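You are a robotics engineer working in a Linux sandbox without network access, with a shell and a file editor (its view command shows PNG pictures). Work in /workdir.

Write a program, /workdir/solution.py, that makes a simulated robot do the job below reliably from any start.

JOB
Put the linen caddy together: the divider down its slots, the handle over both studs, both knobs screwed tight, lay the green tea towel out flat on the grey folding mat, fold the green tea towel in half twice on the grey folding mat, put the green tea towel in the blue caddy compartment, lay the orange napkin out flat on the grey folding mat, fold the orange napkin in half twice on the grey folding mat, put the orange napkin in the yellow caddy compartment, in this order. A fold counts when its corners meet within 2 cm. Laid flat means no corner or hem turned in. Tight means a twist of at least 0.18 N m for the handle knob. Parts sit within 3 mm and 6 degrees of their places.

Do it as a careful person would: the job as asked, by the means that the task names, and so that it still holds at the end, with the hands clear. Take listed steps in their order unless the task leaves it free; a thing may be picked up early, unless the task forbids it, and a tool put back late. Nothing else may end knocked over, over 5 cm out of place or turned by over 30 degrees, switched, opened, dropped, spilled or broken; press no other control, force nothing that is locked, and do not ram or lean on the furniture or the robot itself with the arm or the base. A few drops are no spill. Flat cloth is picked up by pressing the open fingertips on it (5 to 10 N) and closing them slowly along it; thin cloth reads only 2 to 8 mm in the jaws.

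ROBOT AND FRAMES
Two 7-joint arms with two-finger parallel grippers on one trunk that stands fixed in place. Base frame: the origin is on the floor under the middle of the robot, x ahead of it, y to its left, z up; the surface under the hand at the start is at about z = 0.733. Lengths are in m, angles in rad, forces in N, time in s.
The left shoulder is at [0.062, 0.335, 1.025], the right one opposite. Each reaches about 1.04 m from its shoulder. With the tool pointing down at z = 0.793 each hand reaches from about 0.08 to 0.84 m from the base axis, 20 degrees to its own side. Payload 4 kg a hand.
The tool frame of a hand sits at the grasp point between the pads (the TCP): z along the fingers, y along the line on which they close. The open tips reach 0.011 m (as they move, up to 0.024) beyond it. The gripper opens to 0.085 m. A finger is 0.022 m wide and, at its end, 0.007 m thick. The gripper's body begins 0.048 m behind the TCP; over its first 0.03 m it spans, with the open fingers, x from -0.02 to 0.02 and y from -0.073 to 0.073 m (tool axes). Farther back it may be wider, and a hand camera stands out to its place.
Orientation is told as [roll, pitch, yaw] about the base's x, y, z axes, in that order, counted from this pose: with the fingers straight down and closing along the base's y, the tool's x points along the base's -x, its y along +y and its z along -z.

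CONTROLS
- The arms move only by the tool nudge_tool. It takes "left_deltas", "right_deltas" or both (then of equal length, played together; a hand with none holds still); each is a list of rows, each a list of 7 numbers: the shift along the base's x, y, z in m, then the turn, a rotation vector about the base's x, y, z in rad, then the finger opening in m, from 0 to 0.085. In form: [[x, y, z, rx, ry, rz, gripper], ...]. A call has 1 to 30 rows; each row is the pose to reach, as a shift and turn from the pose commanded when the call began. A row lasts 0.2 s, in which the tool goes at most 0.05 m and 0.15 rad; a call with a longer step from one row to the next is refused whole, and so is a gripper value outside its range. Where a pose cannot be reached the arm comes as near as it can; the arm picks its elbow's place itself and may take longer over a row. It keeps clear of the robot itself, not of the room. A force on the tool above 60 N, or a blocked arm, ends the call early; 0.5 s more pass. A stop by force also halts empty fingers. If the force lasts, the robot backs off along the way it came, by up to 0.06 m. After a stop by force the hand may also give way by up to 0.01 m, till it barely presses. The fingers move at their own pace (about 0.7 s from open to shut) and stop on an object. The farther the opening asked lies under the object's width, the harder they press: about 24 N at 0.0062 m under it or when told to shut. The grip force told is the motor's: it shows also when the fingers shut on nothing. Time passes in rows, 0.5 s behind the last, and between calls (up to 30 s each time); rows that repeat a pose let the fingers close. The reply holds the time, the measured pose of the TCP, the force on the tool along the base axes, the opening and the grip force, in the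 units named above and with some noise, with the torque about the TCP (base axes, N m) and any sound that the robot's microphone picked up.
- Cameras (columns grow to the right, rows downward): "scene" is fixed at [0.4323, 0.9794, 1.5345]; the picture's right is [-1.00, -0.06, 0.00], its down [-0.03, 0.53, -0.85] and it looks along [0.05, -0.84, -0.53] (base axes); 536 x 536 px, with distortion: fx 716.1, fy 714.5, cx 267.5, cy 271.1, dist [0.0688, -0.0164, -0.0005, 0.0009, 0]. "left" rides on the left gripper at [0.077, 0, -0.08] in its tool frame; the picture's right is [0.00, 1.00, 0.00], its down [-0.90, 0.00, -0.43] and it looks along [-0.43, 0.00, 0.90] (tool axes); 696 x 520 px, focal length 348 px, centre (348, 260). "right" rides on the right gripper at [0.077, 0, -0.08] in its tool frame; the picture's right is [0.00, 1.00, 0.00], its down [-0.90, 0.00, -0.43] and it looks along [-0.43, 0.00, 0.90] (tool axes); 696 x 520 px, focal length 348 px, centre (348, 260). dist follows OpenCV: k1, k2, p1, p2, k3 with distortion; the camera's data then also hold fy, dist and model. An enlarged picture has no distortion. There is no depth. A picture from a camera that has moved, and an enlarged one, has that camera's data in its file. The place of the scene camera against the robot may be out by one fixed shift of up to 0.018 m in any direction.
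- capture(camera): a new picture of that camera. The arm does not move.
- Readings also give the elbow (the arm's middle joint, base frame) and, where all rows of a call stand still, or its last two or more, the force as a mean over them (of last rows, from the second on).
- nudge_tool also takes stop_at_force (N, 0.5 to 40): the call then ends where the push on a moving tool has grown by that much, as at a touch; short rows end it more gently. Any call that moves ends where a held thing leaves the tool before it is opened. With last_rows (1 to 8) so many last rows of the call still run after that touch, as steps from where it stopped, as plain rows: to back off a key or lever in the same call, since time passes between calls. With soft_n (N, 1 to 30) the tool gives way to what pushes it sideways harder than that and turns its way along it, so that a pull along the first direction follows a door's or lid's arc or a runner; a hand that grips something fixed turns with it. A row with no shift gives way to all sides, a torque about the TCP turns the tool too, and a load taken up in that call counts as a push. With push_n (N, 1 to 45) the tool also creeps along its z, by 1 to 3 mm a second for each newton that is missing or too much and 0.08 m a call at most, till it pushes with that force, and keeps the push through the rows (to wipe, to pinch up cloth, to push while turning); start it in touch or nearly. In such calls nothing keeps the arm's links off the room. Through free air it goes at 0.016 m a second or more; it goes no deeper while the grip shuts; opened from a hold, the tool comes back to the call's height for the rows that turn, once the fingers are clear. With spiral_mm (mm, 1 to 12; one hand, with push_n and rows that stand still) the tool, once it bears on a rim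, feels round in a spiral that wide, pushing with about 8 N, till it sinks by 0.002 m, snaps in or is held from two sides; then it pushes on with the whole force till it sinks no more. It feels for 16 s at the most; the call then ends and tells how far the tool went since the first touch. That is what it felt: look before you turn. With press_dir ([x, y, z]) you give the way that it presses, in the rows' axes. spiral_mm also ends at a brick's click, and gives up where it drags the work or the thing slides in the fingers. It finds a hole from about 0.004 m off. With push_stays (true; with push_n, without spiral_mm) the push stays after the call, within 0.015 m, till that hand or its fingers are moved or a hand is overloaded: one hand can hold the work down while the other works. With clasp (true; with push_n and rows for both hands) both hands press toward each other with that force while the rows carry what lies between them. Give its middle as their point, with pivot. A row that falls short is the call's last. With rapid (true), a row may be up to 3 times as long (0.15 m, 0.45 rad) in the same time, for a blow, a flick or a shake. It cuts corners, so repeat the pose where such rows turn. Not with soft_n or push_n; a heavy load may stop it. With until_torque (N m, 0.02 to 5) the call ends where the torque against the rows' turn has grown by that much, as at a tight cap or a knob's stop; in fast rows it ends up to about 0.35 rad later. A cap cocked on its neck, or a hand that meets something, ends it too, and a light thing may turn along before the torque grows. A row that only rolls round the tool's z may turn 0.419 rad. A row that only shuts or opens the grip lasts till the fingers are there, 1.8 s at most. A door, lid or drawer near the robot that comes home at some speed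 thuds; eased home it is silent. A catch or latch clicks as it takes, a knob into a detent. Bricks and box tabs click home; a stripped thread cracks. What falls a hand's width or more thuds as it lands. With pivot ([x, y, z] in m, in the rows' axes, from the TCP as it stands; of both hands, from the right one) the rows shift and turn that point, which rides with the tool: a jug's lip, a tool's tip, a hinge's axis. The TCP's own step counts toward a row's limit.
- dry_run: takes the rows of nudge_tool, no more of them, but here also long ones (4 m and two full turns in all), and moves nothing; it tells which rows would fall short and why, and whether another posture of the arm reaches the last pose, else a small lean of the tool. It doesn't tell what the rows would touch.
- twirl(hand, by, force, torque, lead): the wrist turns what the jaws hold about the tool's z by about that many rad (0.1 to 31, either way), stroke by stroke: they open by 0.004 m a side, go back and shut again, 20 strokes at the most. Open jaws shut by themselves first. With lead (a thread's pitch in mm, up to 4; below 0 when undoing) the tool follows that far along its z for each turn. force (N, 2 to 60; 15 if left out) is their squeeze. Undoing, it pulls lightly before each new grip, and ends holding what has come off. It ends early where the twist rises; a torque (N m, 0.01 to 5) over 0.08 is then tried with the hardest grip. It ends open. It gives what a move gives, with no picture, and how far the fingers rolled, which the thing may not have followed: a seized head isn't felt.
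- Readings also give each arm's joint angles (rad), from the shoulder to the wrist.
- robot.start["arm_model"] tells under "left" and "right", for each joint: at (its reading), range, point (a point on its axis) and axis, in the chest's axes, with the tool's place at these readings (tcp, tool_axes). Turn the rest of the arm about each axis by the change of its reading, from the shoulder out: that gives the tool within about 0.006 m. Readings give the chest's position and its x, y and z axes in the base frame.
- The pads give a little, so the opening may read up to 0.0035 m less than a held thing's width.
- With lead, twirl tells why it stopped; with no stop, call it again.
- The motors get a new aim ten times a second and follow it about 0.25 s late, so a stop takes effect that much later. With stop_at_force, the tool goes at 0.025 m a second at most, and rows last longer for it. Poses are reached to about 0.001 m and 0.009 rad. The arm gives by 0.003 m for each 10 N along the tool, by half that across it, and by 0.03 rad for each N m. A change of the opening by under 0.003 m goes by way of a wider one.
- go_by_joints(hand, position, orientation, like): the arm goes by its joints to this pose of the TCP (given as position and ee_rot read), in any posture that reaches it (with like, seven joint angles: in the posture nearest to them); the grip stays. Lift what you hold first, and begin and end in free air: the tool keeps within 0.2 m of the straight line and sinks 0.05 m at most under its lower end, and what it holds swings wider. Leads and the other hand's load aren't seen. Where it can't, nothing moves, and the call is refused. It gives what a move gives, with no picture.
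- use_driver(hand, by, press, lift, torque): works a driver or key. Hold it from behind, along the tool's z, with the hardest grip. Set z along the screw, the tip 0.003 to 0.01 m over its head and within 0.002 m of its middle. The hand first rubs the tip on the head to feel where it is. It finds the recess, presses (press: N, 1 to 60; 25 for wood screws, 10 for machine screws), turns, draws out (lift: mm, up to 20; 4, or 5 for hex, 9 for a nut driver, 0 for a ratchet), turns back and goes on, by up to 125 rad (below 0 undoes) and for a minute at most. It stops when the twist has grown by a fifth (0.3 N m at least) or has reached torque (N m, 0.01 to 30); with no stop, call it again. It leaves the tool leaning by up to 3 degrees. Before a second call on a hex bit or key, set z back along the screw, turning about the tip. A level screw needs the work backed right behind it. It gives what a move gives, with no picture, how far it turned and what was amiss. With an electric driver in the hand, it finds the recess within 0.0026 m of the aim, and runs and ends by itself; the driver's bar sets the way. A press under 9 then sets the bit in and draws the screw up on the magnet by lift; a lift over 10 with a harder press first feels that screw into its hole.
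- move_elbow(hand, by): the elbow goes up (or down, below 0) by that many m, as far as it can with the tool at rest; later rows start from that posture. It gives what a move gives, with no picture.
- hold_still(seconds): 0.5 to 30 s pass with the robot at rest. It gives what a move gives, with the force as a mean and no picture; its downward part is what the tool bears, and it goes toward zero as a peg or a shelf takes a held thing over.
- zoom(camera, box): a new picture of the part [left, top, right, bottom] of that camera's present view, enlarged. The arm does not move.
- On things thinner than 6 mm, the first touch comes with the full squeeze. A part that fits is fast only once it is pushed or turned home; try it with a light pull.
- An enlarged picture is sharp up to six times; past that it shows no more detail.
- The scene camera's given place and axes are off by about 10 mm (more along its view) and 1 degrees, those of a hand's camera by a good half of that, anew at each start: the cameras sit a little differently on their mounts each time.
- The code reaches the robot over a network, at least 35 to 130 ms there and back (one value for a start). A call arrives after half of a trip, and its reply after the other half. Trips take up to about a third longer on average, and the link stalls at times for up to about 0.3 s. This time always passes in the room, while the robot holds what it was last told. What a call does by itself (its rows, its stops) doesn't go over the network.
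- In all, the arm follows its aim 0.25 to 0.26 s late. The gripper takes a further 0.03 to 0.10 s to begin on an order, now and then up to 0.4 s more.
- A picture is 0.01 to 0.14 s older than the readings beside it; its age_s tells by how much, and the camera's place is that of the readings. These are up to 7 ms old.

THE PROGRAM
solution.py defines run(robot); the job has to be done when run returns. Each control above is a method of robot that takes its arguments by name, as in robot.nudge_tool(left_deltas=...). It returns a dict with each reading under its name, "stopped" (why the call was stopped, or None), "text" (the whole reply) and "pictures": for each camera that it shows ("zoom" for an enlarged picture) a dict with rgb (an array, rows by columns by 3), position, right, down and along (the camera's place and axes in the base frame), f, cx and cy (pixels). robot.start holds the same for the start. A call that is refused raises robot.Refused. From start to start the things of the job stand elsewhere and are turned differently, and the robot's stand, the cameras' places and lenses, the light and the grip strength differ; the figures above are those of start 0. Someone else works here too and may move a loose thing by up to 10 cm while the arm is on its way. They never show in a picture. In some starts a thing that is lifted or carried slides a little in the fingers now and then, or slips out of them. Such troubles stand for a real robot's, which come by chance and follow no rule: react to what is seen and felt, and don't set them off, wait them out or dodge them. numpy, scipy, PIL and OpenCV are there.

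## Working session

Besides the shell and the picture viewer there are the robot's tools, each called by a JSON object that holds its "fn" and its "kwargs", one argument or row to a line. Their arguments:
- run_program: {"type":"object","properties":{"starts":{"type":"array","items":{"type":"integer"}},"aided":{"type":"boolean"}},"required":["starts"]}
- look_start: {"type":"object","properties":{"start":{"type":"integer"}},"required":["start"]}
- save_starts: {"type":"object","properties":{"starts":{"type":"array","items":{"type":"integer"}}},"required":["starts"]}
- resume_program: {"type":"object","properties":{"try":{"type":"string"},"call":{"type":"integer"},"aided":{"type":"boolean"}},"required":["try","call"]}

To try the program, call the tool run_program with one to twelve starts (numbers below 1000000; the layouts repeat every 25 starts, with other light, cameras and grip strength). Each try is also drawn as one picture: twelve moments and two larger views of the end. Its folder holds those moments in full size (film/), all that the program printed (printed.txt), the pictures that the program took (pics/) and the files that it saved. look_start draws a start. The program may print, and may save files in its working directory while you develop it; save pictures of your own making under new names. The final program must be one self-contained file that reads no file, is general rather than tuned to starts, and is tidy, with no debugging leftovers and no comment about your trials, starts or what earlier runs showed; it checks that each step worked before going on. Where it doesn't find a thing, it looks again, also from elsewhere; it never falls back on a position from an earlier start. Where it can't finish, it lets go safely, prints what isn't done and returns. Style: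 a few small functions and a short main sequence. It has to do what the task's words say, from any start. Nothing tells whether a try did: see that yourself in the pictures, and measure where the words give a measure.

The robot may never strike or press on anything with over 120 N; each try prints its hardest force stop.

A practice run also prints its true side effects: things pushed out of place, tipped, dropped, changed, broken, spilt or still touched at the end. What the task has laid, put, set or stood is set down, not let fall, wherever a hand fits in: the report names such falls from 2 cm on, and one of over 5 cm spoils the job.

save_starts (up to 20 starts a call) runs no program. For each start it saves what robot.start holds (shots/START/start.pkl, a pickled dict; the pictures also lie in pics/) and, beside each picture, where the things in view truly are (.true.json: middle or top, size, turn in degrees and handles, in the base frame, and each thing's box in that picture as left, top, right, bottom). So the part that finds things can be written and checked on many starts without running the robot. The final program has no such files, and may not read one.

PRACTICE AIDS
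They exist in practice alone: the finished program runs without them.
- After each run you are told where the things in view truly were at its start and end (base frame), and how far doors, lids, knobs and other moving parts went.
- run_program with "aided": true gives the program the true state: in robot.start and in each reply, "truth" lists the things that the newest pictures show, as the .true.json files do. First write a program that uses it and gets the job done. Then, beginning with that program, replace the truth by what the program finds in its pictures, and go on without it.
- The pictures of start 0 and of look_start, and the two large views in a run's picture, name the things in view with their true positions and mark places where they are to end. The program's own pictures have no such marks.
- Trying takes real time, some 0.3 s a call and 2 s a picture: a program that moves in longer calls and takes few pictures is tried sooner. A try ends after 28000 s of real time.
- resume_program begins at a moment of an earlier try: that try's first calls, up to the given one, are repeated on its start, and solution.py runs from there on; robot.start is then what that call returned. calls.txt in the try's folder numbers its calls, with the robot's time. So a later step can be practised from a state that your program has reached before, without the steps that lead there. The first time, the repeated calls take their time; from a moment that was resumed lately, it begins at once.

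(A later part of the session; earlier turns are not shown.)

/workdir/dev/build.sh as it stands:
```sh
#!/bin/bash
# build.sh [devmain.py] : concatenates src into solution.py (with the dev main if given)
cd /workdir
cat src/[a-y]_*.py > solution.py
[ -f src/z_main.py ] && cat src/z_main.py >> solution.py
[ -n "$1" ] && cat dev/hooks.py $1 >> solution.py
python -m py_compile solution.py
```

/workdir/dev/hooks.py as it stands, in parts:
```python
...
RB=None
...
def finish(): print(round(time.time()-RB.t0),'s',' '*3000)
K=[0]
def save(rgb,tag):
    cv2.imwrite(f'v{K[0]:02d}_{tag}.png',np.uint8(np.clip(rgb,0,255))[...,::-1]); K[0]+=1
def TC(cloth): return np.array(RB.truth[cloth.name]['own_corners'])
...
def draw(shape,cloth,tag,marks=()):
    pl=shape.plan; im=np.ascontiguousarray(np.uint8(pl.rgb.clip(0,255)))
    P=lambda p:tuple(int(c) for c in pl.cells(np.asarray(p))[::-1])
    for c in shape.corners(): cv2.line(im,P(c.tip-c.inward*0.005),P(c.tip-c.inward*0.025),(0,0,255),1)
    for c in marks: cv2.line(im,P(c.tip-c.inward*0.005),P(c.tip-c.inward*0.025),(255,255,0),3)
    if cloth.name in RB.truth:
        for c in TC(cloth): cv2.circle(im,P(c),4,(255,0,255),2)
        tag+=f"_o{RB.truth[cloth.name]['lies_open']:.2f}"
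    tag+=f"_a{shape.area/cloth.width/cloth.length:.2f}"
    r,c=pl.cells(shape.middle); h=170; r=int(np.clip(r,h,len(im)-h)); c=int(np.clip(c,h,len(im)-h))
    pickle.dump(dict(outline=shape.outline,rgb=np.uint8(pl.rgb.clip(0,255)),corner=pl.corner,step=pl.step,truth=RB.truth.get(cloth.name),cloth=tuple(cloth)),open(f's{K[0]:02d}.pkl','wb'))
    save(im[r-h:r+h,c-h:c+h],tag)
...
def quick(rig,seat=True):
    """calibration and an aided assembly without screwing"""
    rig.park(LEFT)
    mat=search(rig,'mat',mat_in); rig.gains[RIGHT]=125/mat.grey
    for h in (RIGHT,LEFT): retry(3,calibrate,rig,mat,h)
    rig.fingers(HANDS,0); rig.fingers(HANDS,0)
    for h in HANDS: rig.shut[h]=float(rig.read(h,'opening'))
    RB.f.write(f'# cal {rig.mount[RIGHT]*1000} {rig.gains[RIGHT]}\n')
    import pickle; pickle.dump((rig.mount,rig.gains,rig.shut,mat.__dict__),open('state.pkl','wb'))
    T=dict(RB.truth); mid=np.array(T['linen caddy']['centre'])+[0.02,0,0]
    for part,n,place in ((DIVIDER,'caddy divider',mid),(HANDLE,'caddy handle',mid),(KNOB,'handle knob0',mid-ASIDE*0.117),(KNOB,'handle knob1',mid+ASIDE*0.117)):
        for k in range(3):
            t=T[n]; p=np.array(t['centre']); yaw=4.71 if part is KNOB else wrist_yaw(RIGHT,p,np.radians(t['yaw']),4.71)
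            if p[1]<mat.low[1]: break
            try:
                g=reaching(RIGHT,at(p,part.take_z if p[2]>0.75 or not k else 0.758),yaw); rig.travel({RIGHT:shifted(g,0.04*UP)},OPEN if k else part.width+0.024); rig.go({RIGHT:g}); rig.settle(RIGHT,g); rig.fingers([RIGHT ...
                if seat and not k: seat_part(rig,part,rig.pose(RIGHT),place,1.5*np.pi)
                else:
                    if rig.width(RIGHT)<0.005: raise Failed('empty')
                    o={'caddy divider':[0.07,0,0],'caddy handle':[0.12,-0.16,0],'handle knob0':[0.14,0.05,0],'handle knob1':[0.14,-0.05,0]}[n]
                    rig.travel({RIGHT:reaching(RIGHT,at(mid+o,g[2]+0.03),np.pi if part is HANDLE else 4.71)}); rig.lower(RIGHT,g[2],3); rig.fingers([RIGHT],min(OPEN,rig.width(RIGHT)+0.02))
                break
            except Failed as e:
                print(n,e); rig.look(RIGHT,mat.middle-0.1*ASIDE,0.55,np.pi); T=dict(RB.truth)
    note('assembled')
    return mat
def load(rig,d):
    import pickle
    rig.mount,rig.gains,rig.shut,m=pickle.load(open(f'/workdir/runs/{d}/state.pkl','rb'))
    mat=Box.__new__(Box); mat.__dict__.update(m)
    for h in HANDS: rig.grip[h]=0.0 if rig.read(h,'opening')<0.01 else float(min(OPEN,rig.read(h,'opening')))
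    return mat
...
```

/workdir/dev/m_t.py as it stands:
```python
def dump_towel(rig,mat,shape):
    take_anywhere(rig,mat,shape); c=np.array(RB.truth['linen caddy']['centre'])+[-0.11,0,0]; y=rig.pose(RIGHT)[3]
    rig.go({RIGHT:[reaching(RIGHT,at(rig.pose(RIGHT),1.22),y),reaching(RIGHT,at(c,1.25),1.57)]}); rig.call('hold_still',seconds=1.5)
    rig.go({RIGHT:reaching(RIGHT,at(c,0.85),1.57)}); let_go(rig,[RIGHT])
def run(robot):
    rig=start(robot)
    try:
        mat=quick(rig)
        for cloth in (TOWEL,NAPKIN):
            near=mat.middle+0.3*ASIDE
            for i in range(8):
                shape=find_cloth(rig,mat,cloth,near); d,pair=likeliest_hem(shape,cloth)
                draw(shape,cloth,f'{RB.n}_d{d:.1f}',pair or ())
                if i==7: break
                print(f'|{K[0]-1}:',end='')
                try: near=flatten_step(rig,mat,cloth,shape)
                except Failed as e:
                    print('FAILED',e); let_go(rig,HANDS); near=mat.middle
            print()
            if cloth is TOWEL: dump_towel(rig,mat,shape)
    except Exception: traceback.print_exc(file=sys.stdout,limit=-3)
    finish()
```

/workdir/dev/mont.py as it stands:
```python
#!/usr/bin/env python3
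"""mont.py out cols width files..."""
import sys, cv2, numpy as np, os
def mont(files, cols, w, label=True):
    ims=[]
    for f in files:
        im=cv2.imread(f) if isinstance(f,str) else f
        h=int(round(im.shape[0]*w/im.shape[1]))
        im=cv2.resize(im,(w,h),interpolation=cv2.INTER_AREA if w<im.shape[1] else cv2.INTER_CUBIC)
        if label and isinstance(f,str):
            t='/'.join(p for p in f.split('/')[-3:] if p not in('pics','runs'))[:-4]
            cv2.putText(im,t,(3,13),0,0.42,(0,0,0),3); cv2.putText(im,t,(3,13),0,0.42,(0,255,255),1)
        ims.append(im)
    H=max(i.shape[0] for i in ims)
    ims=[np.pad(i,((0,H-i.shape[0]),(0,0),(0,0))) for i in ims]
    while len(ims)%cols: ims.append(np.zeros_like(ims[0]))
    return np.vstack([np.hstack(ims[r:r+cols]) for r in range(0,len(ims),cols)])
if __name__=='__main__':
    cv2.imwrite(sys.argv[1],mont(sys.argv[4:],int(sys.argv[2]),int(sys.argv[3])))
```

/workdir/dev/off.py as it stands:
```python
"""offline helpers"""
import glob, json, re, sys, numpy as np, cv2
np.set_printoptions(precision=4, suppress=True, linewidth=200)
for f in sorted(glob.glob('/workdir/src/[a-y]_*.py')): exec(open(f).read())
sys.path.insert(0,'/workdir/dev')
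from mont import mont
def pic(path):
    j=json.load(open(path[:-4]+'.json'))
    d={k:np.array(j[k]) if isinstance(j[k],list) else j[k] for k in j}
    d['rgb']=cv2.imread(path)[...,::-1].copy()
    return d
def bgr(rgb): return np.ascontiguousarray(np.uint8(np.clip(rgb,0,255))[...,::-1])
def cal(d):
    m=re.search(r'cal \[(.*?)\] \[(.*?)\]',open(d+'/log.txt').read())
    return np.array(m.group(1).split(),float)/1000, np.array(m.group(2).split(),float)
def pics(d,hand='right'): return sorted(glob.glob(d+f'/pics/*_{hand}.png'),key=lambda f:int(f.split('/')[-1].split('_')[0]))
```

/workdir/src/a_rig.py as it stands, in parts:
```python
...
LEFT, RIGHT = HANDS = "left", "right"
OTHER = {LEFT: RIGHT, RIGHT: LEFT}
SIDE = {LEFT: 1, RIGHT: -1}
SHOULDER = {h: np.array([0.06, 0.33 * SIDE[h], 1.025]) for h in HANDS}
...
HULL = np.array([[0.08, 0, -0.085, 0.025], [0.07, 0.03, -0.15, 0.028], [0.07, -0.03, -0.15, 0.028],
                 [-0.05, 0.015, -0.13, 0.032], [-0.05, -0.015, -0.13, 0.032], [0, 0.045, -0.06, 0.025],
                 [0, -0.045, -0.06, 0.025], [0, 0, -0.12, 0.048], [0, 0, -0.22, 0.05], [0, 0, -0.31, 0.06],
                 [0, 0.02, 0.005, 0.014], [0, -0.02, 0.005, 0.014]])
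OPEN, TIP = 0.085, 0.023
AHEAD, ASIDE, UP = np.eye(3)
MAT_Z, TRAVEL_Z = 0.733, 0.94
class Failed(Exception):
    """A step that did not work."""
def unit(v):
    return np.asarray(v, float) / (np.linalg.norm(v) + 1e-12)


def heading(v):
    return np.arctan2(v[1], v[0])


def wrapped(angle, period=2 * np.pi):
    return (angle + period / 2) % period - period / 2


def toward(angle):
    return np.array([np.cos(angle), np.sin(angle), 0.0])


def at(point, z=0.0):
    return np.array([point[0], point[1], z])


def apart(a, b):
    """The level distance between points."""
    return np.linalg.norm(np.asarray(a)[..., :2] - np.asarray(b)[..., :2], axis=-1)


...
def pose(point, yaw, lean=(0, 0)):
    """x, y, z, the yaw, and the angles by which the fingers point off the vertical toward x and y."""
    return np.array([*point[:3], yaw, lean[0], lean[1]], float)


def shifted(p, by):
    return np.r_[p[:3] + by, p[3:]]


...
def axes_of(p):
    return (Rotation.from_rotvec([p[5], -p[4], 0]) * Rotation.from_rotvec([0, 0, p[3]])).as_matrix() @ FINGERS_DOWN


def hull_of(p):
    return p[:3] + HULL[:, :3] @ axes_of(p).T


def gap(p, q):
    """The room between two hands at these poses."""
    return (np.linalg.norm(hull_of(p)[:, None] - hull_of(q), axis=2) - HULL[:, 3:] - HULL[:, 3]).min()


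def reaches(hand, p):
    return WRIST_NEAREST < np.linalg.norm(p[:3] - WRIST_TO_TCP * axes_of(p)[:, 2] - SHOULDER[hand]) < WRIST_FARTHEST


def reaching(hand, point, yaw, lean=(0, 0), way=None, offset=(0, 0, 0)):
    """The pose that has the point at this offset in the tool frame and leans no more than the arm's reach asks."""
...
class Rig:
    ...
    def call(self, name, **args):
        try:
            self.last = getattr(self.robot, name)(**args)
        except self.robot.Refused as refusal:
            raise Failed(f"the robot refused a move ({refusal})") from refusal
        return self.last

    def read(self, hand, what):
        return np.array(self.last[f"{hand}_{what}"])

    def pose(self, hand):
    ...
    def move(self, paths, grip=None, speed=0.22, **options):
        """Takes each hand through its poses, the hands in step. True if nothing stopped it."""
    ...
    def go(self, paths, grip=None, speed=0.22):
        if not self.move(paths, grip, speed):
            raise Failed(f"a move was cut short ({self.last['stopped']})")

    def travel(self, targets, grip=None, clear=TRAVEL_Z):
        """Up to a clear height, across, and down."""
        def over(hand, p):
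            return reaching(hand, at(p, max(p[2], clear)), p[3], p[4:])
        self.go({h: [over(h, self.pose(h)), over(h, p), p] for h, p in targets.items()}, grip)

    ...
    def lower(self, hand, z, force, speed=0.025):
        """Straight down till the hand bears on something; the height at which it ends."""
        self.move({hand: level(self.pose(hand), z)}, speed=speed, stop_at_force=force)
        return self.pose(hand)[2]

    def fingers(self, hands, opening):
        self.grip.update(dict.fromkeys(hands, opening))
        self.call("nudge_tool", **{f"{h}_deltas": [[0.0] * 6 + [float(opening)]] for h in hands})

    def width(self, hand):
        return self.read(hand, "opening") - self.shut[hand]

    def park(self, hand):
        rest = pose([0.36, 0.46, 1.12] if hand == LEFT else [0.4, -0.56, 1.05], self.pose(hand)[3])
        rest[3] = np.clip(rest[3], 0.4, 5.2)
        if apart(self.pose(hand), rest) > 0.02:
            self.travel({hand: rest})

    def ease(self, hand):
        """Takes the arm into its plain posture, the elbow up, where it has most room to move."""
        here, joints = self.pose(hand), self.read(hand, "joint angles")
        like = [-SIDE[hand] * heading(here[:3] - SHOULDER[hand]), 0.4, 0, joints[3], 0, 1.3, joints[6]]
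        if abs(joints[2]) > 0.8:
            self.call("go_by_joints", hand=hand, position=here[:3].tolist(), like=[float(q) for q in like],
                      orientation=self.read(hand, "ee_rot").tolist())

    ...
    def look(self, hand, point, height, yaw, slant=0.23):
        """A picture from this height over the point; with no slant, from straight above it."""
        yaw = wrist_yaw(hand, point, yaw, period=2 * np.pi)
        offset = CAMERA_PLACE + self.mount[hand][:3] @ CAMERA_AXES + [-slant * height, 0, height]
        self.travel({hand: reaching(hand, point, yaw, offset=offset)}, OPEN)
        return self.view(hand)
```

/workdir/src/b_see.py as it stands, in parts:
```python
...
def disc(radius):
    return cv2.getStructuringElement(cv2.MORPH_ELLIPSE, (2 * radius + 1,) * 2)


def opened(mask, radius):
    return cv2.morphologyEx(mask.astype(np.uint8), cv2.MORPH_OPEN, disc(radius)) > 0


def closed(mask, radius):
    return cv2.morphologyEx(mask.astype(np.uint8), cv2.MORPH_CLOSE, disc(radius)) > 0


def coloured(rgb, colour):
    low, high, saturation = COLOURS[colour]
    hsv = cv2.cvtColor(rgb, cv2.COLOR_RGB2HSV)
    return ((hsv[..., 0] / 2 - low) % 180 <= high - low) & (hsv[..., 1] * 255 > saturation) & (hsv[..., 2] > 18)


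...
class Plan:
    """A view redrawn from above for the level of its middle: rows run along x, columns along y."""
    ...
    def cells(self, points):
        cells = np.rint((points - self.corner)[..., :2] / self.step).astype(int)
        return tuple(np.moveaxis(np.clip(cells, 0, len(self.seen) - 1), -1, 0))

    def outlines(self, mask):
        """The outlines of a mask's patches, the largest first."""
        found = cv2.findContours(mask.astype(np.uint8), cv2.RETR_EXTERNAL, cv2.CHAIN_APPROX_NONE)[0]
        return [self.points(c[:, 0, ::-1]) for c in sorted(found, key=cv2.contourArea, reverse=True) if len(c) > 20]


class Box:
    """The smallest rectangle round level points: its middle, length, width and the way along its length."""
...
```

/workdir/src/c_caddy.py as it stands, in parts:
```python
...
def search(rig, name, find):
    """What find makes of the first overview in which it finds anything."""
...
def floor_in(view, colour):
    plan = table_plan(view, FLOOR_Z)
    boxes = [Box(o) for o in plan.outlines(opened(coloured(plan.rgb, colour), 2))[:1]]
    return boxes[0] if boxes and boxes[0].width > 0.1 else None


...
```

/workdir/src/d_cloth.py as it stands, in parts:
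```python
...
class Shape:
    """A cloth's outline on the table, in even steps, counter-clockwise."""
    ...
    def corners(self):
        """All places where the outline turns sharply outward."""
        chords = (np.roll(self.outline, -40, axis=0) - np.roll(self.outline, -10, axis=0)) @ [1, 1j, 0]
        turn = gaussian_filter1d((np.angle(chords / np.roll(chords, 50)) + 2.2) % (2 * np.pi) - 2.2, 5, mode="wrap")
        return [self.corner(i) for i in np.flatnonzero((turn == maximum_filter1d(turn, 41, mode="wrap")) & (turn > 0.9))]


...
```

View /workdir/view/a.png

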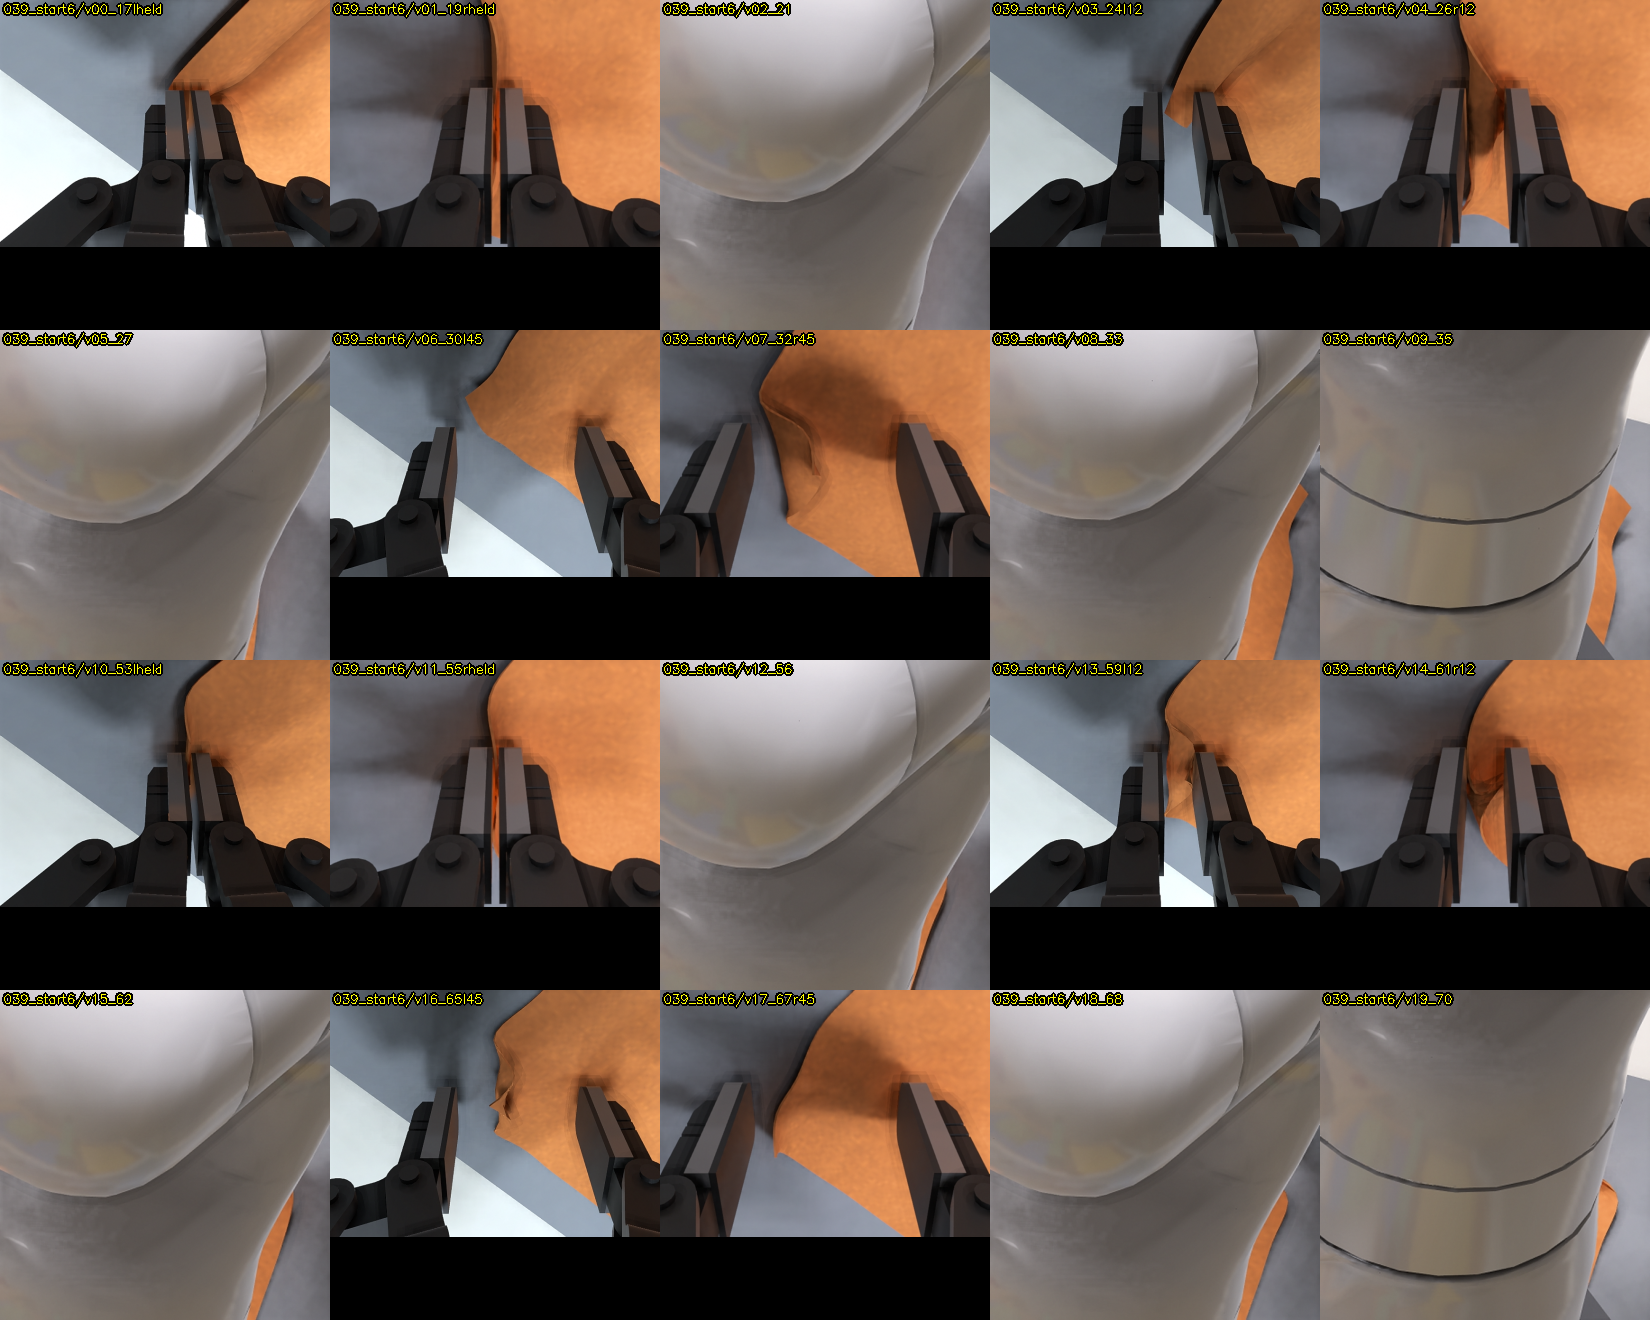

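```bash
cd /workdir && cat > dev/t_flat.py <<'E'
import sys; sys.path.insert(0,'dev')
from off import *
import pickle
for f in sorted(sum([glob.glob(f'runs/{r}*/s[0-9]*.pkl') for r in sys.argv[1:]],[])):
    d=pickle.load(open(f,'rb')); t=d['truth']
    if t['lies_open']<0.9: continue
    s=Shape(d['outline']); C=s.corners(); T=np.array(t['own_corners'])
    P=np.array([c.point for c in C])
    print(f[5:-4],d['cloth'][1][0],f"o{t['lies_open']:.2f} A{s.area*1e4:.0f} full{s.area/t['lies_open']*1e4:.0f} fill{s.area/cv2.contourArea(np.float32(P[:,:2])):.3f}",(apart(P,np.roll(P,1,0))*1000).round().astype(int),'miss',[round(apart(c.tip,c.point)*1000) for c in C],'true',[round(apart(T,c.point).min()*1000) for c in C],'z',[round((T[apart(T,c.point).argmin(),2]-0.734)*1000) for c in C])
print(t)
E
python dev/t_flat.py 037
```

```text
037_start11/s03 g o0.93 A1075 full1156 fill1.067 [230 390 284 397] miss [2, 18, 3, 0] true [43, 26, 6, 14] z [12, 10, 11, 0]
037_start11/s04 g o0.98 A1129 full1152 fill1.017 [279 388 286 398] miss [5, 19, 3, 0] true [14, 22, 3, 12] z [4, 11, 20, 0]
037_start11/s05 g o0.98 A1136 full1159 fill0.989 [288 407 279 403] miss [27, 0, 0, 5] true [28, 12, 2, 2] z [1, 15, 9, 0]
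037_start11/s06 g o1.00 A1140 full1140 fill1.033 [288 373 286 398] miss [5, 3, 15, 2] true [14, 15, 15, 3] z [3, 5, 11, 0]
037_start11/s07 g o1.00 A1131 full1131 fill1.034 [287 369 284 400] miss [5, 3, 14, 3] true [16, 15, 13, 4] z [3, 5, 11, 0]
037_start11/s12 o o0.97 A927 full956 fill1.010 [298 309 304 301] miss [2, 17, 11, 2] true [11, 18, 13, 6] z [0, 12, 11, 3]
037_start11/s13 o o0.92 A891 full968 fill1.011 [306 295 296 291] miss [6, 8, 11, 5] true [21, 13, 15, 18] z [0, 0, 5, 5]
037_start11/s14 o o0.94 A895 full953 fill1.001 [309 289 309 289] miss [3, 9, 9, 10] true [4, 22, 18, 11] z [8, 12, 12, 4]
037_start11/s15 o o0.91 A885 full973 fill0.993 [312 288 302 294] miss [6, 1, 24, 8] true [21, 9, 23, 19] z [0, 0, 9, 0]
037_start20/s10 o o0.98 A930 full949 fill0.996 [303 306 307 307] miss [1, 5, 21, 5] true [9, 9, 31, 3] z [2, 10, 16, 0]
037_start20/s11 o o0.98 A930 full949 fill0.976 [307 312 312 304] miss [6, 21, 11, 20] true [3, 18, 8, 36] z [0, 12, 3, 0]
037_start6/s14 o o0.95 A909 full957 fill1.000 [305 290 305 306] miss [20, 2, 22, 3] true [14, 11, 18, 6] z [0, 7, 11, 0]
037_start6/s15 o o0.93 A896 full963 fill0.970 [307 290 310 308] miss [5, 28, 4, 10] true [6, 28, 4, 9] z [0, 16, 0, 9]
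{'name': 'orange napkin', 'centre': [0.57, -0.17, 0.735], 'corners': [[0.405, -0.042, 0.743], [0.438, -0.337, 0.734], [0.702, -0.307, 0.737], [0.706, -0.001, 0.734]], 'top_z': 0.75, 'own_corners': [[0.706, -0.001, 0.734], [0.405, -0.042, 0.743], [0.438, -0.337, 0.734], [0.714, -0.286, 0.75]], 'lies_open': 0.93}
```

```bash
cd /workdir && cat > src/d_cloth.py <<'E'


# ---------------------------------------------------------------- seeing cloth

Cloth = namedtuple("Cloth", "name colour width length floor")
TOWEL = Cloth("green tea towel", "green", 0.29, 0.397, "blue")
NAPKIN = Cloth("orange napkin", "orange", 0.309, 0.309, "yellow")
# Its place on the outline, where its hems would meet, where the cloth really ends, the way inward, and its angle.
Corner = namedtuple("Corner", "index point tip inward angle")


class Shape:
    """A cloth's outline on the table, in even steps, counter-clockwise."""
    STEP = 0.002

    def __init__(self, outline):
        area = cv2.contourArea(np.float32(outline[:, :2]), oriented=True)
        outline = gaussian_filter1d(outline[::1 if area > 0 else -1], 1.5, axis=0, mode="wrap")
        run = np.r_[0, np.cumsum(apart(outline[1:], outline[:-1]))]
        self.outline = np.column_stack([np.interp(np.arange(0, run[-1], self.STEP), run, c) for c in outline.T])
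        self.area, self.middle = abs(area), self.outline.mean(axis=0)

    def stretch(self, index, start, end):
        steps = np.rint(np.linspace(start, end, 50) / self.STEP).astype(int)
        return self.outline.take(index + steps, axis=0, mode="wrap")

    def run(self, start, end):
        return (end - start) % len(self.outline) * self.STEP

    def corner(self, index, after=0.09, before=0.09):
        hems = [self.stretch(index, 0.03, max(after, 0.04)), self.stretch(index, -0.03, -max(before, 0.04))]
        (a, b), (u, v) = [h.mean(axis=0) for h in hems], [unit(np.polyfit(range(len(h)), h, 1)[0]) for h in hems]
        angle = (heading(v) - heading(u) + 0.5) % (2 * np.pi) - 0.5
        point = a + u * np.cross(b - a, v)[2] / np.sin(angle) if 1 < angle < 2.2 else self.outline[index]
        inward, near = toward(heading(u) + angle / 2), self.stretch(index, -0.05, 0.05)
        aside = np.abs(np.cross(near - point, inward)[:, 2])
        depth = ((near - point) @ inward)[aside < aside.min() + 0.008].min()
        return Corner(index, point, point + inward * depth, inward, angle)

    def corners(self):
        """All places where the outline turns sharply outward."""
        chords = (np.roll(self.outline, -40, axis=0) - np.roll(self.outline, -10, axis=0)) @ [1, 1j, 0]
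        turn = gaussian_filter1d((np.angle(chords / np.roll(chords, 50)) + 2.2) % (2 * np.pi) - 2.2, 5, mode="wrap")
        return [self.corner(i) for i in np.flatnonzero((turn == maximum_filter1d(turn, 41, mode="wrap")) & (turn > 0.9))]

    def quad(self):
        """The near left, near right, far right and far left corners of the four-sided figure that fits."""
        turn = wrapped(heading(Box(self.outline).along), np.pi / 2)
        ends = [np.argmax(gaussian_filter1d(self.outline @ toward(turn + eighth * np.pi / 4), 10, mode="wrap"))
                for eighth in (3, 5, 7, 1)]
        return [self.corner(end, self.run(end, ends[i - 3]) - 0.03, self.run(ends[i - 1], end) - 0.03)
                for i, end in enumerate(ends)]

    def sides(self):
        """The lengths of that figure's near, right, far and left sides."""
        points = np.array([corner.point for corner in self.quad()])
        return apart(points, np.roll(points, -1, axis=0))

    def stray(self):
        """How far the outline strays from that figure."""
        figure = np.float32([corner.point[:2] * 1000 for corner in self.quad()])
        return max(abs(cv2.pointPolygonTest(figure, tuple(p), True)) for p in self.outline[:, :2] * 1000) / 1000


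def cloth_in(view, cloth, low, high, z=MAT_Z + 0.002):
    """The shape of the cloth between two corners of the table, or None."""
    plan = Plan(view, at((low + high) / 2, z), np.max(high - low) / 2, 0.0015)
    points = plan.points(np.moveaxis(np.indices(plan.seen.shape), 0, -1))[..., :2]
    within = np.all((points > low[:2]) & (points < high[:2]), axis=2)
    mask = closed(opened(coloured(plan.rgb, cloth.colour) & within & plan.seen, 1), 5)
    for outline in plan.outlines(mask)[:1]:
        shape = Shape(outline)
        shape.whole = (cv2.erode(np.uint8(plan.seen), disc(3))[plan.cells(outline)] == 0).sum() < 5
        shape.plan, shape.mask = plan, mask
        if shape.area > 0.004:
            return shape
    return None


def find_cloth(rig, mat, cloth, near):
    """The cloth's shape, if possible from a view that shows all of it."""
    shape = None
    rig.park(LEFT)
    for yaw, height in ((np.pi, 0.5), (np.pi, 0.58), (0.5 * np.pi, 0.55), (1.5 * np.pi, 0.55)):
        view = rig.look(RIGHT, at(near, MAT_Z), height, yaw, 0.33)
        shape = cloth_in(view, cloth, mat.low - [0.05, 0.01, 0], mat.high + [0.03, 0.35, 0]) or shape
        if shape and shape.whole:
            break
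        near = shape.middle if shape else mat.middle + 0.1 * ASIDE
    if shape is None:
        raise Failed(f"the {cloth.name} is nowhere to be seen")
    return shape


# ---------------------------------------------------------------- handling cloth

INSIDE, OUTSIDE, TILT = 0.03, 0.012, 0.05  # how the fingertips stand astride an edge that they pinch


def room(mat, p):
    """How far a hand at this pose is from the wall behind the mat and from the caddy beside it."""
    balls = hull_of(p)
    handle = np.maximum((balls - at([mat.middle[0] + 0.01, mat.low[1] - 0.02], 0.875)), [-1, 0, 0])
    rim = np.maximum(balls - at([0, mat.low[1] - 0.015], 0.777), 0)[:, 1:]
    free = [mat.high[0] + 0.035 - balls[:, 0], np.linalg.norm(handle, axis=1) - 0.022, np.linalg.norm(rim, axis=1)]
    return (np.min(free, axis=0) - HULL[:, 3]).min()


def tips_at(hand, point, height, yaw, lean=(0, 0)):
    """The pose with the fingertips at this height over a point of the mat."""
    return reaching(hand, at(point, MAT_Z + height), yaw, lean, offset=(0, 0, TIP))


def stances(hand, mat, point, inward, turn=0.0, tilt=0.0):
    """Poses with the fingertips on a point and closing this way, that leave the wrist this turn; each with its cost."""
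    low = heading(point - SHOULDER[hand]) + 0.3
    for lean, yaw in product(np.arange(-0.6, 0.61, 0.1), heading(inward) + np.pi * np.arange(-1.5, 3)):
        if low < min(yaw, yaw + turn) and max(yaw, yaw + turn) < low + 5.68:
            p = pose(at(point, MAT_Z), yaw, inward * tilt + np.cross(UP, inward) * lean)
            p = shifted(p, -axes_of(p)[:, 2] * TIP)
            if reaches(hand, p) and room(mat, p) > 0.005:
                yield abs(lean) + 10 * max(0.025 - room(mat, p), 0), p


def grips(mat, corners, turns):
    """The pairs of stances in which the hands can pinch their corners together, each with its cost."""
    options = [list(stances(h, mat, corners[h].tip + corners[h].inward * INSIDE, corners[h].inward, turns[h], TILT))
               for h in HANDS]
    for (a, left), (b, right) in product(*options):
        if gap(left, right) > 0.035:
            yield a + b, {LEFT: left, RIGHT: right}


def cheapest(options):
    best = min(options, key=lambda option: option[0], default=None)
    if best is None:
        raise Failed("the cloth lies where the hands cannot get at it")
    return best[1]


def touch_down(rig, hand, stance, opening):
    back = -axes_of(stance)[:, 2]
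    rig.travel({hand: shifted(stance, 0.06 * back)}, opening, clear=0.9)
    rig.move({hand: shifted(stance, 0.018 * UP)}, speed=0.1)
    if apart(rig.pose(hand), stance) > 0.01 or rig.move({hand: shifted(stance, -0.02 * UP)}, stop_at_force=3):
        raise Failed("the arm does not get to the cloth")


def pinch(rig, hand, stance, inward, opening=INSIDE + OUTSIDE):
    """Presses the inner fingertip on the cloth, and draws the other up to it along the table."""
    across = axes_of(stance)[:, 1]
    slide = across * np.sign(across @ inward) * opening / 2
    touch_down(rig, hand, shifted(stance, -slide), opening)
    rows = [[*map(float, slide * part), 0.0, 0.0, 0.0, opening * (1 - part)] for part in np.arange(-2, 7).clip(0) / 6]
    rig.call("nudge_tool", push_n=6, **{f"{hand}_deltas": rows})
    rig.grip[hand] = 0.0
    if rig.width(hand) < 0.0004:
        raise Failed("the pinch took no cloth")


def let_go(rig, hands):
    rig.fingers(hands, 0.045)
    rig.go({hand: shifted(rig.pose(hand), -0.06 * axes_of(rig.pose(hand))[:, 2]) for hand in hands})


def smooth(rig, mat, corner):
    """Strokes a curled tip outward, just clear of the cloth, and presses it down."""
    start = corner.tip + corner.inward * 0.04
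    hand, stance = cheapest((cost + 0.2 * (h == LEFT), (h, p)) for h in HANDS
                            for cost, p in stances(h, mat, corner.point, corner.inward))
    rig.park(OTHER[hand])
    touch_down(rig, hand, shifted(stance, start - corner.point), 0)
    here, stroke = rig.pose(hand), corner.point + corner.inward * 0.008 - start
    rig.go({hand: [shifted(here, 0.005 * UP), shifted(here, stroke + 0.005 * UP)]}, speed=0.04)
    rig.lower(hand, MAT_Z, 3)
    rig.go({hand: shifted(rig.pose(hand), 0.05 * UP)})


# ---------------------------------------------------------------- laying a cloth out flat

SLANT = unit([0.45, -0.89, 0])  # the line along which a cloth is drawn out, clear of the caddy and the other cloth


def near_left(mat, cloth):
    """Where a cloth that is laid out has its near left corner."""
    return at([max(mat.low[0] + 0.025, min(0.39, mat.high[0] - 0.06 - cloth.length)), mat.high[1] - 0.025])


def draw_out(rig, mat, cloth, shape):
    """Lifts the cloth by a pinch of its top layer and trails it onto the mat, so that corners come free."""
    depth = cv2.distanceTransform(np.uint8(binary_fill_holes(shape.mask)), cv2.DIST_L2, 5) * shape.plan.step
    points = shape.plan.points(np.argwhere(depth > min(0.025, 0.8 * depth.max())))
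    point = points[np.argmin(apart(points, mat.middle - 0.1 * AHEAD + np.random.normal(0, 0.05, 3)))]
    across = np.cross(UP, unit(at(point - SHOULDER[RIGHT])))
    pinch(rig, RIGHT, cheapest(stances(RIGHT, mat, point + across * 0.02, across)), across, 0.04)
    drop, end, yaw = np.hypot(cloth.width, cloth.length), near_left(mat, TOWEL) + [0.29, -0.28, 0], rig.pose(RIGHT)[3]
    rig.go({RIGHT: [tips_at(RIGHT, point, 0.7 * drop, yaw), tips_at(RIGHT, end - SLANT * (drop + 0.07), drop, 3.6)]})
    rig.go({RIGHT: [tips_at(RIGHT, end - SLANT * back, up, 3.6) for back, up in ((0.25, 0.25), (0.03, 0.08), (0, 0.01))]})
    let_go(rig, [RIGHT])
    return end - SLANT * drop * 0.4


def doubt(shape, cloth, a, b):
    """How unlike the two ends of one hem these corners look."""
    run, chord = shape.run(a.index, b.index), apart(a.tip, b.tip)
    length = min(abs(run - cloth.width), abs(run - cloth.length) + 0.03)
    return length / 0.04 + (run - chord) / 0.05 + (abs(a.angle - np.pi / 2) + abs(b.angle - np.pi / 2)) / 0.5


def hem_grips(mat, cloth, shape):
    """The ways to take the likelier hems: cost, then the hands' corners, stances and turns to hold the hem across."""
    pairs = [(a, b) for a, b in permutations(shape.corners(), 2) if apart(a.tip, b.tip) > 0.19]
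    for pair in [pair for pair in pairs if doubt(shape, cloth, *pair) < 4.5]:
        for same_side_up, (a, b) in enumerate((pair, pair[::-1])):
            swing = wrapped(np.pi / 2 - heading(a.tip - b.tip))
            corners = {LEFT: a, RIGHT: b}
            turns = {h: swing + wrapped(-heading(c.inward) - swing, np.pi) for h, c in corners.items()}
            if abs(swing + 0.25) < 1.7:
                for cost, poses in grips(mat, corners, {h: turns[h] + SIDE[h] * np.pi / 4 for h in HANDS}):
                    yield doubt(shape, cloth, *pair) + cost + same_side_up + 0.3 * abs(swing), (corners, poses, turns)


def pull_taut(rig, longest):
    """Draws the hands apart till the cloth between them is taut; how far apart the fingertips end."""
    left, right = rig.pose(LEFT), rig.pose(RIGHT)
    more = unit(left[:3] - right[:3]) * (longest - apart(left, right))
    if rig.move({LEFT: shifted(left, more)}, speed=0.015, stop_at_force=1.2):
        raise Failed("the cloth does not come taut between the hands")
    return apart(*(p[:3] + axes_of(p)[:, 2] * TIP for p in map(rig.pose, HANDS)))


def lay_by_hem(rig, mat, cloth, corners, poses, turns):
    """Lets the cloth hang from both hands, stretches it and lays it down away from the robot."""
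    def hands(span, way):
        wide = min(span, 0.36)
        places = {LEFT: [0, -0.015, 0], RIGHT: [np.sqrt(span ** 2 - wide ** 2), -0.015 - wide, 0]}
        return {h: [tips_at(h, near_left(mat, cloth) + places[h] + AHEAD * ahead, up,
                            poses[h][3] + turns[h] + SIDE[h] * turn, -SIDE[h] * ASIDE * lean * (span < 0.33))
                    for ahead, up, turn, lean in way] for h in HANDS}
    for hand in (RIGHT, LEFT):
        pinch(rig, hand, poses[hand], corners[hand].inward)
    rig.go({hand: tips_at(hand, poses[hand], 0.2, poses[hand][3], poses[hand][4:]) for hand in HANDS})
    rig.go(hands(max(0.2, apart(*poses.values()) - 0.01), [(-0.04, cloth.length + 0.04, 0, 0.3)]))
    span = pull_taut(rig, np.hypot(cloth.width, cloth.length) + 0.03) - 0.008
    drop = min(cloth.length, cloth.width * cloth.length / (span + 0.035))
    rig.go(hands(span, [(-0.09, drop + 0.01, 0, 0.3)]), speed=0.1)
    rig.go(hands(span, [(0.06, drop - 0.08, 0, 0.3), (drop - 0.12, 0.08, 0.4, 0.1), (drop - 0.06, 0.026, np.pi / 4, 0),
                        (drop - 0.02, 0.008, np.pi / 4, 0)]), speed=0.15)
    let_go(rig, HANDS)
    return near_left(mat, cloth) + [drop / 2, -span / 2, 0]


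def spread_out(mat, cloth, shape):
    """Whether the cloth lies square in its place, open but for its tips."""
    goal = near_left(mat, cloth) + np.array([[0, 0, 0], [0, -1, 0], [1, -1, 0], [1, 0, 0]]) * [cloth.length, cloth.width, 0]
    points = np.array([corner.point for corner in shape.quad()])
    return (shape.area > 0.93 * cloth.width * cloth.length and apart(points, goal).max() < 0.05
            and np.all((points > mat.low)[:, :2] & (points < mat.high)[:, :2]))


def lay_flat(rig, mat, cloth):
    """Each laying frees the corners that hang lowest, and the next one takes the cloth by these."""
    near, strokes = mat.middle + 0.25 * ASIDE, 0
    for _ in range(25):
        shape = find_cloth(rig, mat, cloth, near)
        near, share = shape.middle, shape.area / (cloth.width * cloth.length)
        curled = [corner for corner in shape.quad() if (corner.tip - corner.point) @ corner.inward > 0.01]
        if spread_out(mat, cloth, shape) and not curled and share > 0.965 and shape.stray() < 0.012:
            return shape
        try:
            if share > 0.9 and curled and strokes < 2:
                strokes += 1
                for corner in curled:
                    smooth(rig, mat, corner)
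                continue
            strokes = 0
            ways = list(hem_grips(mat, cloth, shape)) if share > 0.3 and near[1] < mat.high[1] else []
            near = lay_by_hem(rig, mat, cloth, *cheapest(ways)) if ways else draw_out(rig, mat, cloth, shape)
        except Failed as trouble:
            print(f"Trying again: {trouble}.")
            let_go(rig, HANDS)
    raise Failed(f"the {cloth.name} does not come to lie flat")


# ---------------------------------------------------------------- folding and stowing

ARC = ((0.1, 0.13), (0.3, 0.33), (0.5, 0.49), (0.7, 0.38), (0.87, 0.2), (1, 0))  # along and up, as shares of the way


def fold(rig, mat, corners, goals, lean, height):
    """Carries a corner in each hand over to the corner that it is to meet."""
    turns = {h: wrapped(heading(-goals[h].inward) - heading(corners[h].inward)) for h in HANDS}
    poses, paths = cheapest(grips(mat, corners, turns)), {}
    for hand in (RIGHT, LEFT):
        pinch(rig, hand, poses[hand], corners[hand].inward)
        start = corners[hand].tip + corners[hand].inward * INSIDE
        way = goals[hand].point + goals[hand].inward * (apart(start, corners[hand].point) - 0.008) - start
        inward = unit(goals[OTHER[hand]].point - goals[hand].point)
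        paths[hand] = [tips_at(hand, start + way * along, height + up * np.linalg.norm(way),
                               poses[hand][3] + turns[hand] * min(1, 1.25 * along), inward * lean) for along, up in ARC]
    rig.go(paths, speed=0.11)
    let_go(rig, HANDS)


def fold_twice(rig, mat, cloth, shape):
    near_l, near_r, far_r, far_l = shape.quad()
    fold(rig, mat, {LEFT: far_l, RIGHT: far_r}, {LEFT: near_l, RIGHT: near_r}, 0, 0.009)
    shape = find_cloth(rig, mat, cloth, shape.middle - AHEAD * cloth.length / 4)
    for corner in shape.quad()[:2]:
        smooth(rig, mat, corner)
    shape = find_cloth(rig, mat, cloth, shape.middle)
    near_l, near_r, far_r, far_l = shape.quad()
    fold(rig, mat, {LEFT: near_l, RIGHT: far_l}, {LEFT: near_r, RIGHT: far_r}, 1.05 - 2 * cloth.length, 0.016)
    shape = find_cloth(rig, mat, cloth, shape.middle - ASIDE * cloth.width / 4)
    smooth(rig, mat, shape.quad()[1])
    return find_cloth(rig, mat, cloth, shape.middle)


def stow(rig, mat, cloth, shape):
    """Takes the packet by its spine and draws it over the caddy's rim, so that it settles flat in its compartment."""
    floor = search(rig, f"{cloth.floor} compartment", lambda view: floor_in(view, cloth.floor))
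    floor = floor_in(rig.look(RIGHT, floor.middle, 0.38, 0.5 * np.pi, 0.1), cloth.floor) or floor
    near_l, near_r, far_r, far_l = shape.quad()
    inward = np.cross(unit(far_l.point - near_l.point), UP)
    start = (near_l.point + far_l.point) / 2 + inward * 0.04
    yaw = 2 * np.pi * (start[0] < 0) + np.pi * (floor.middle[0] > mat.middle[0])
    stance = cheapest((cost + abs(p[3] - np.pi), p) for cost, p in stances(RIGHT, mat, start, inward, 0, TILT))
    pinch(rig, RIGHT, stance, inward, 0.06)
    end = floor.middle - ASIDE * (cloth.width / 4 - 0.04 + 0.01)
    rig.go({RIGHT: [tips_at(RIGHT, start + inward * 0.08, 0.11, stance[3]), tips_at(RIGHT, start + inward * 0.1, 0.15, np.pi)]
            + [tips_at(RIGHT, end + ASIDE * back, up, np.pi) for back, up in ((0.22, 0.15), (0.18, 0.125), (0.1, 0.085), (0.04, 0.05), (0, 0.02))]}, speed=0.1)
    rig.fingers([RIGHT], 0.04)
    rig.go({RIGHT: shifted(rig.pose(RIGHT), 0.1 * UP)})
    return floor
E
python - <<'E'
h=open('/workdir/dev/hooks.py').read()
h+='''_find=find_cloth
def meet(cloth):
    T=TC(cloth); D=np.linalg.norm(T[:,None]-T,axis=2); o=RB.truth[cloth.name]['lies_open']
    if D.max()<0.1: return f'_m{D.max()*1000:.0f}'
    m=np.sort(D,axis=1)[:,1]
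    return f'_m{m[T[:,1].argmax()]*1000:.0f},{m[T[:,1].argmin()]*1000:.0f}' if m.max()<0.06 else ''
def find_cloth(rig,mat,cloth,near):
    s=_find(rig,mat,cloth,near)
    if cloth.name in RB.truth:
        print(f"|{K[0]}@{RB.n} o{RB.truth[cloth.name]['lies_open']*100:.0f}{meet(cloth)}",end=' '); draw(s,cloth,meet(cloth))
    else: print(f"|{K[0]}@{RB.n}",end=' '); draw(s,cloth,'')
    return s
'''
h=h.replace("for c in shape.corners(): cv2.line","for c in (shape.corners() if shape.stray()>0.025 else shape.quad()): cv2.line")
h=h.replace("    rig.park(LEFT)\n    mat=search","    for h in HANDS: rig.park(h); rig.ease(h)\n    mat=search")
open('/workdir/dev/hooks.py','w').write(h)
open('/workdir/dev/m_t.py','w').write('''def run(robot):
    rig=start(robot)
    try:
        mat=quick(rig)
        for cloth in (TOWEL,NAPKIN):
            shape=lay_flat(rig,mat,cloth); print('FLAT')
            shape=fold_twice(rig,mat,cloth,shape); floor=stow(rig,mat,cloth,shape)
            v=rig.look(RIGHT,floor.middle,0.35,np.pi/2,0.2); save(Plan(v,floor.middle,0.17).rgb,meet(cloth)); print('IN',meet(cloth),RB.truth[cloth.name]['top_z'])
    except Exception: traceback.print_exc(file=sys.stdout,limit=-3)
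    finish()
''')
m=open('/workdir/dev/mont.py').read()
m=m.replace("[:-4]\n","[:-4].replace('_start','s').replace('__','_').replace('0.','.')\n")
open('/workdir/dev/mont.py','w').write(m)
E
dev/build.sh dev/m_t.py
```

```text
(no output)
```

```bash
cd /workdir && python - <<'E'
s=open('src/d_cloth.py').read()
s=s.replace("    yaw = 2 * np.pi * (start[0] < 0) + np.pi * (floor.middle[0] > mat.middle[0])\n","")
s=s.replace("end = floor.middle - ASIDE * (cloth.width / 4 - 0.04 + 0.01)","end = floor.middle + [0.01 * np.sign(floor.middle[0] - mat.middle[0]), 0.03 - cloth.width / 4, 0]")
open('src/d_cloth.py','w').write(s)
E
dev/build.sh dev/m_t.py
```

```text
(no output)
```

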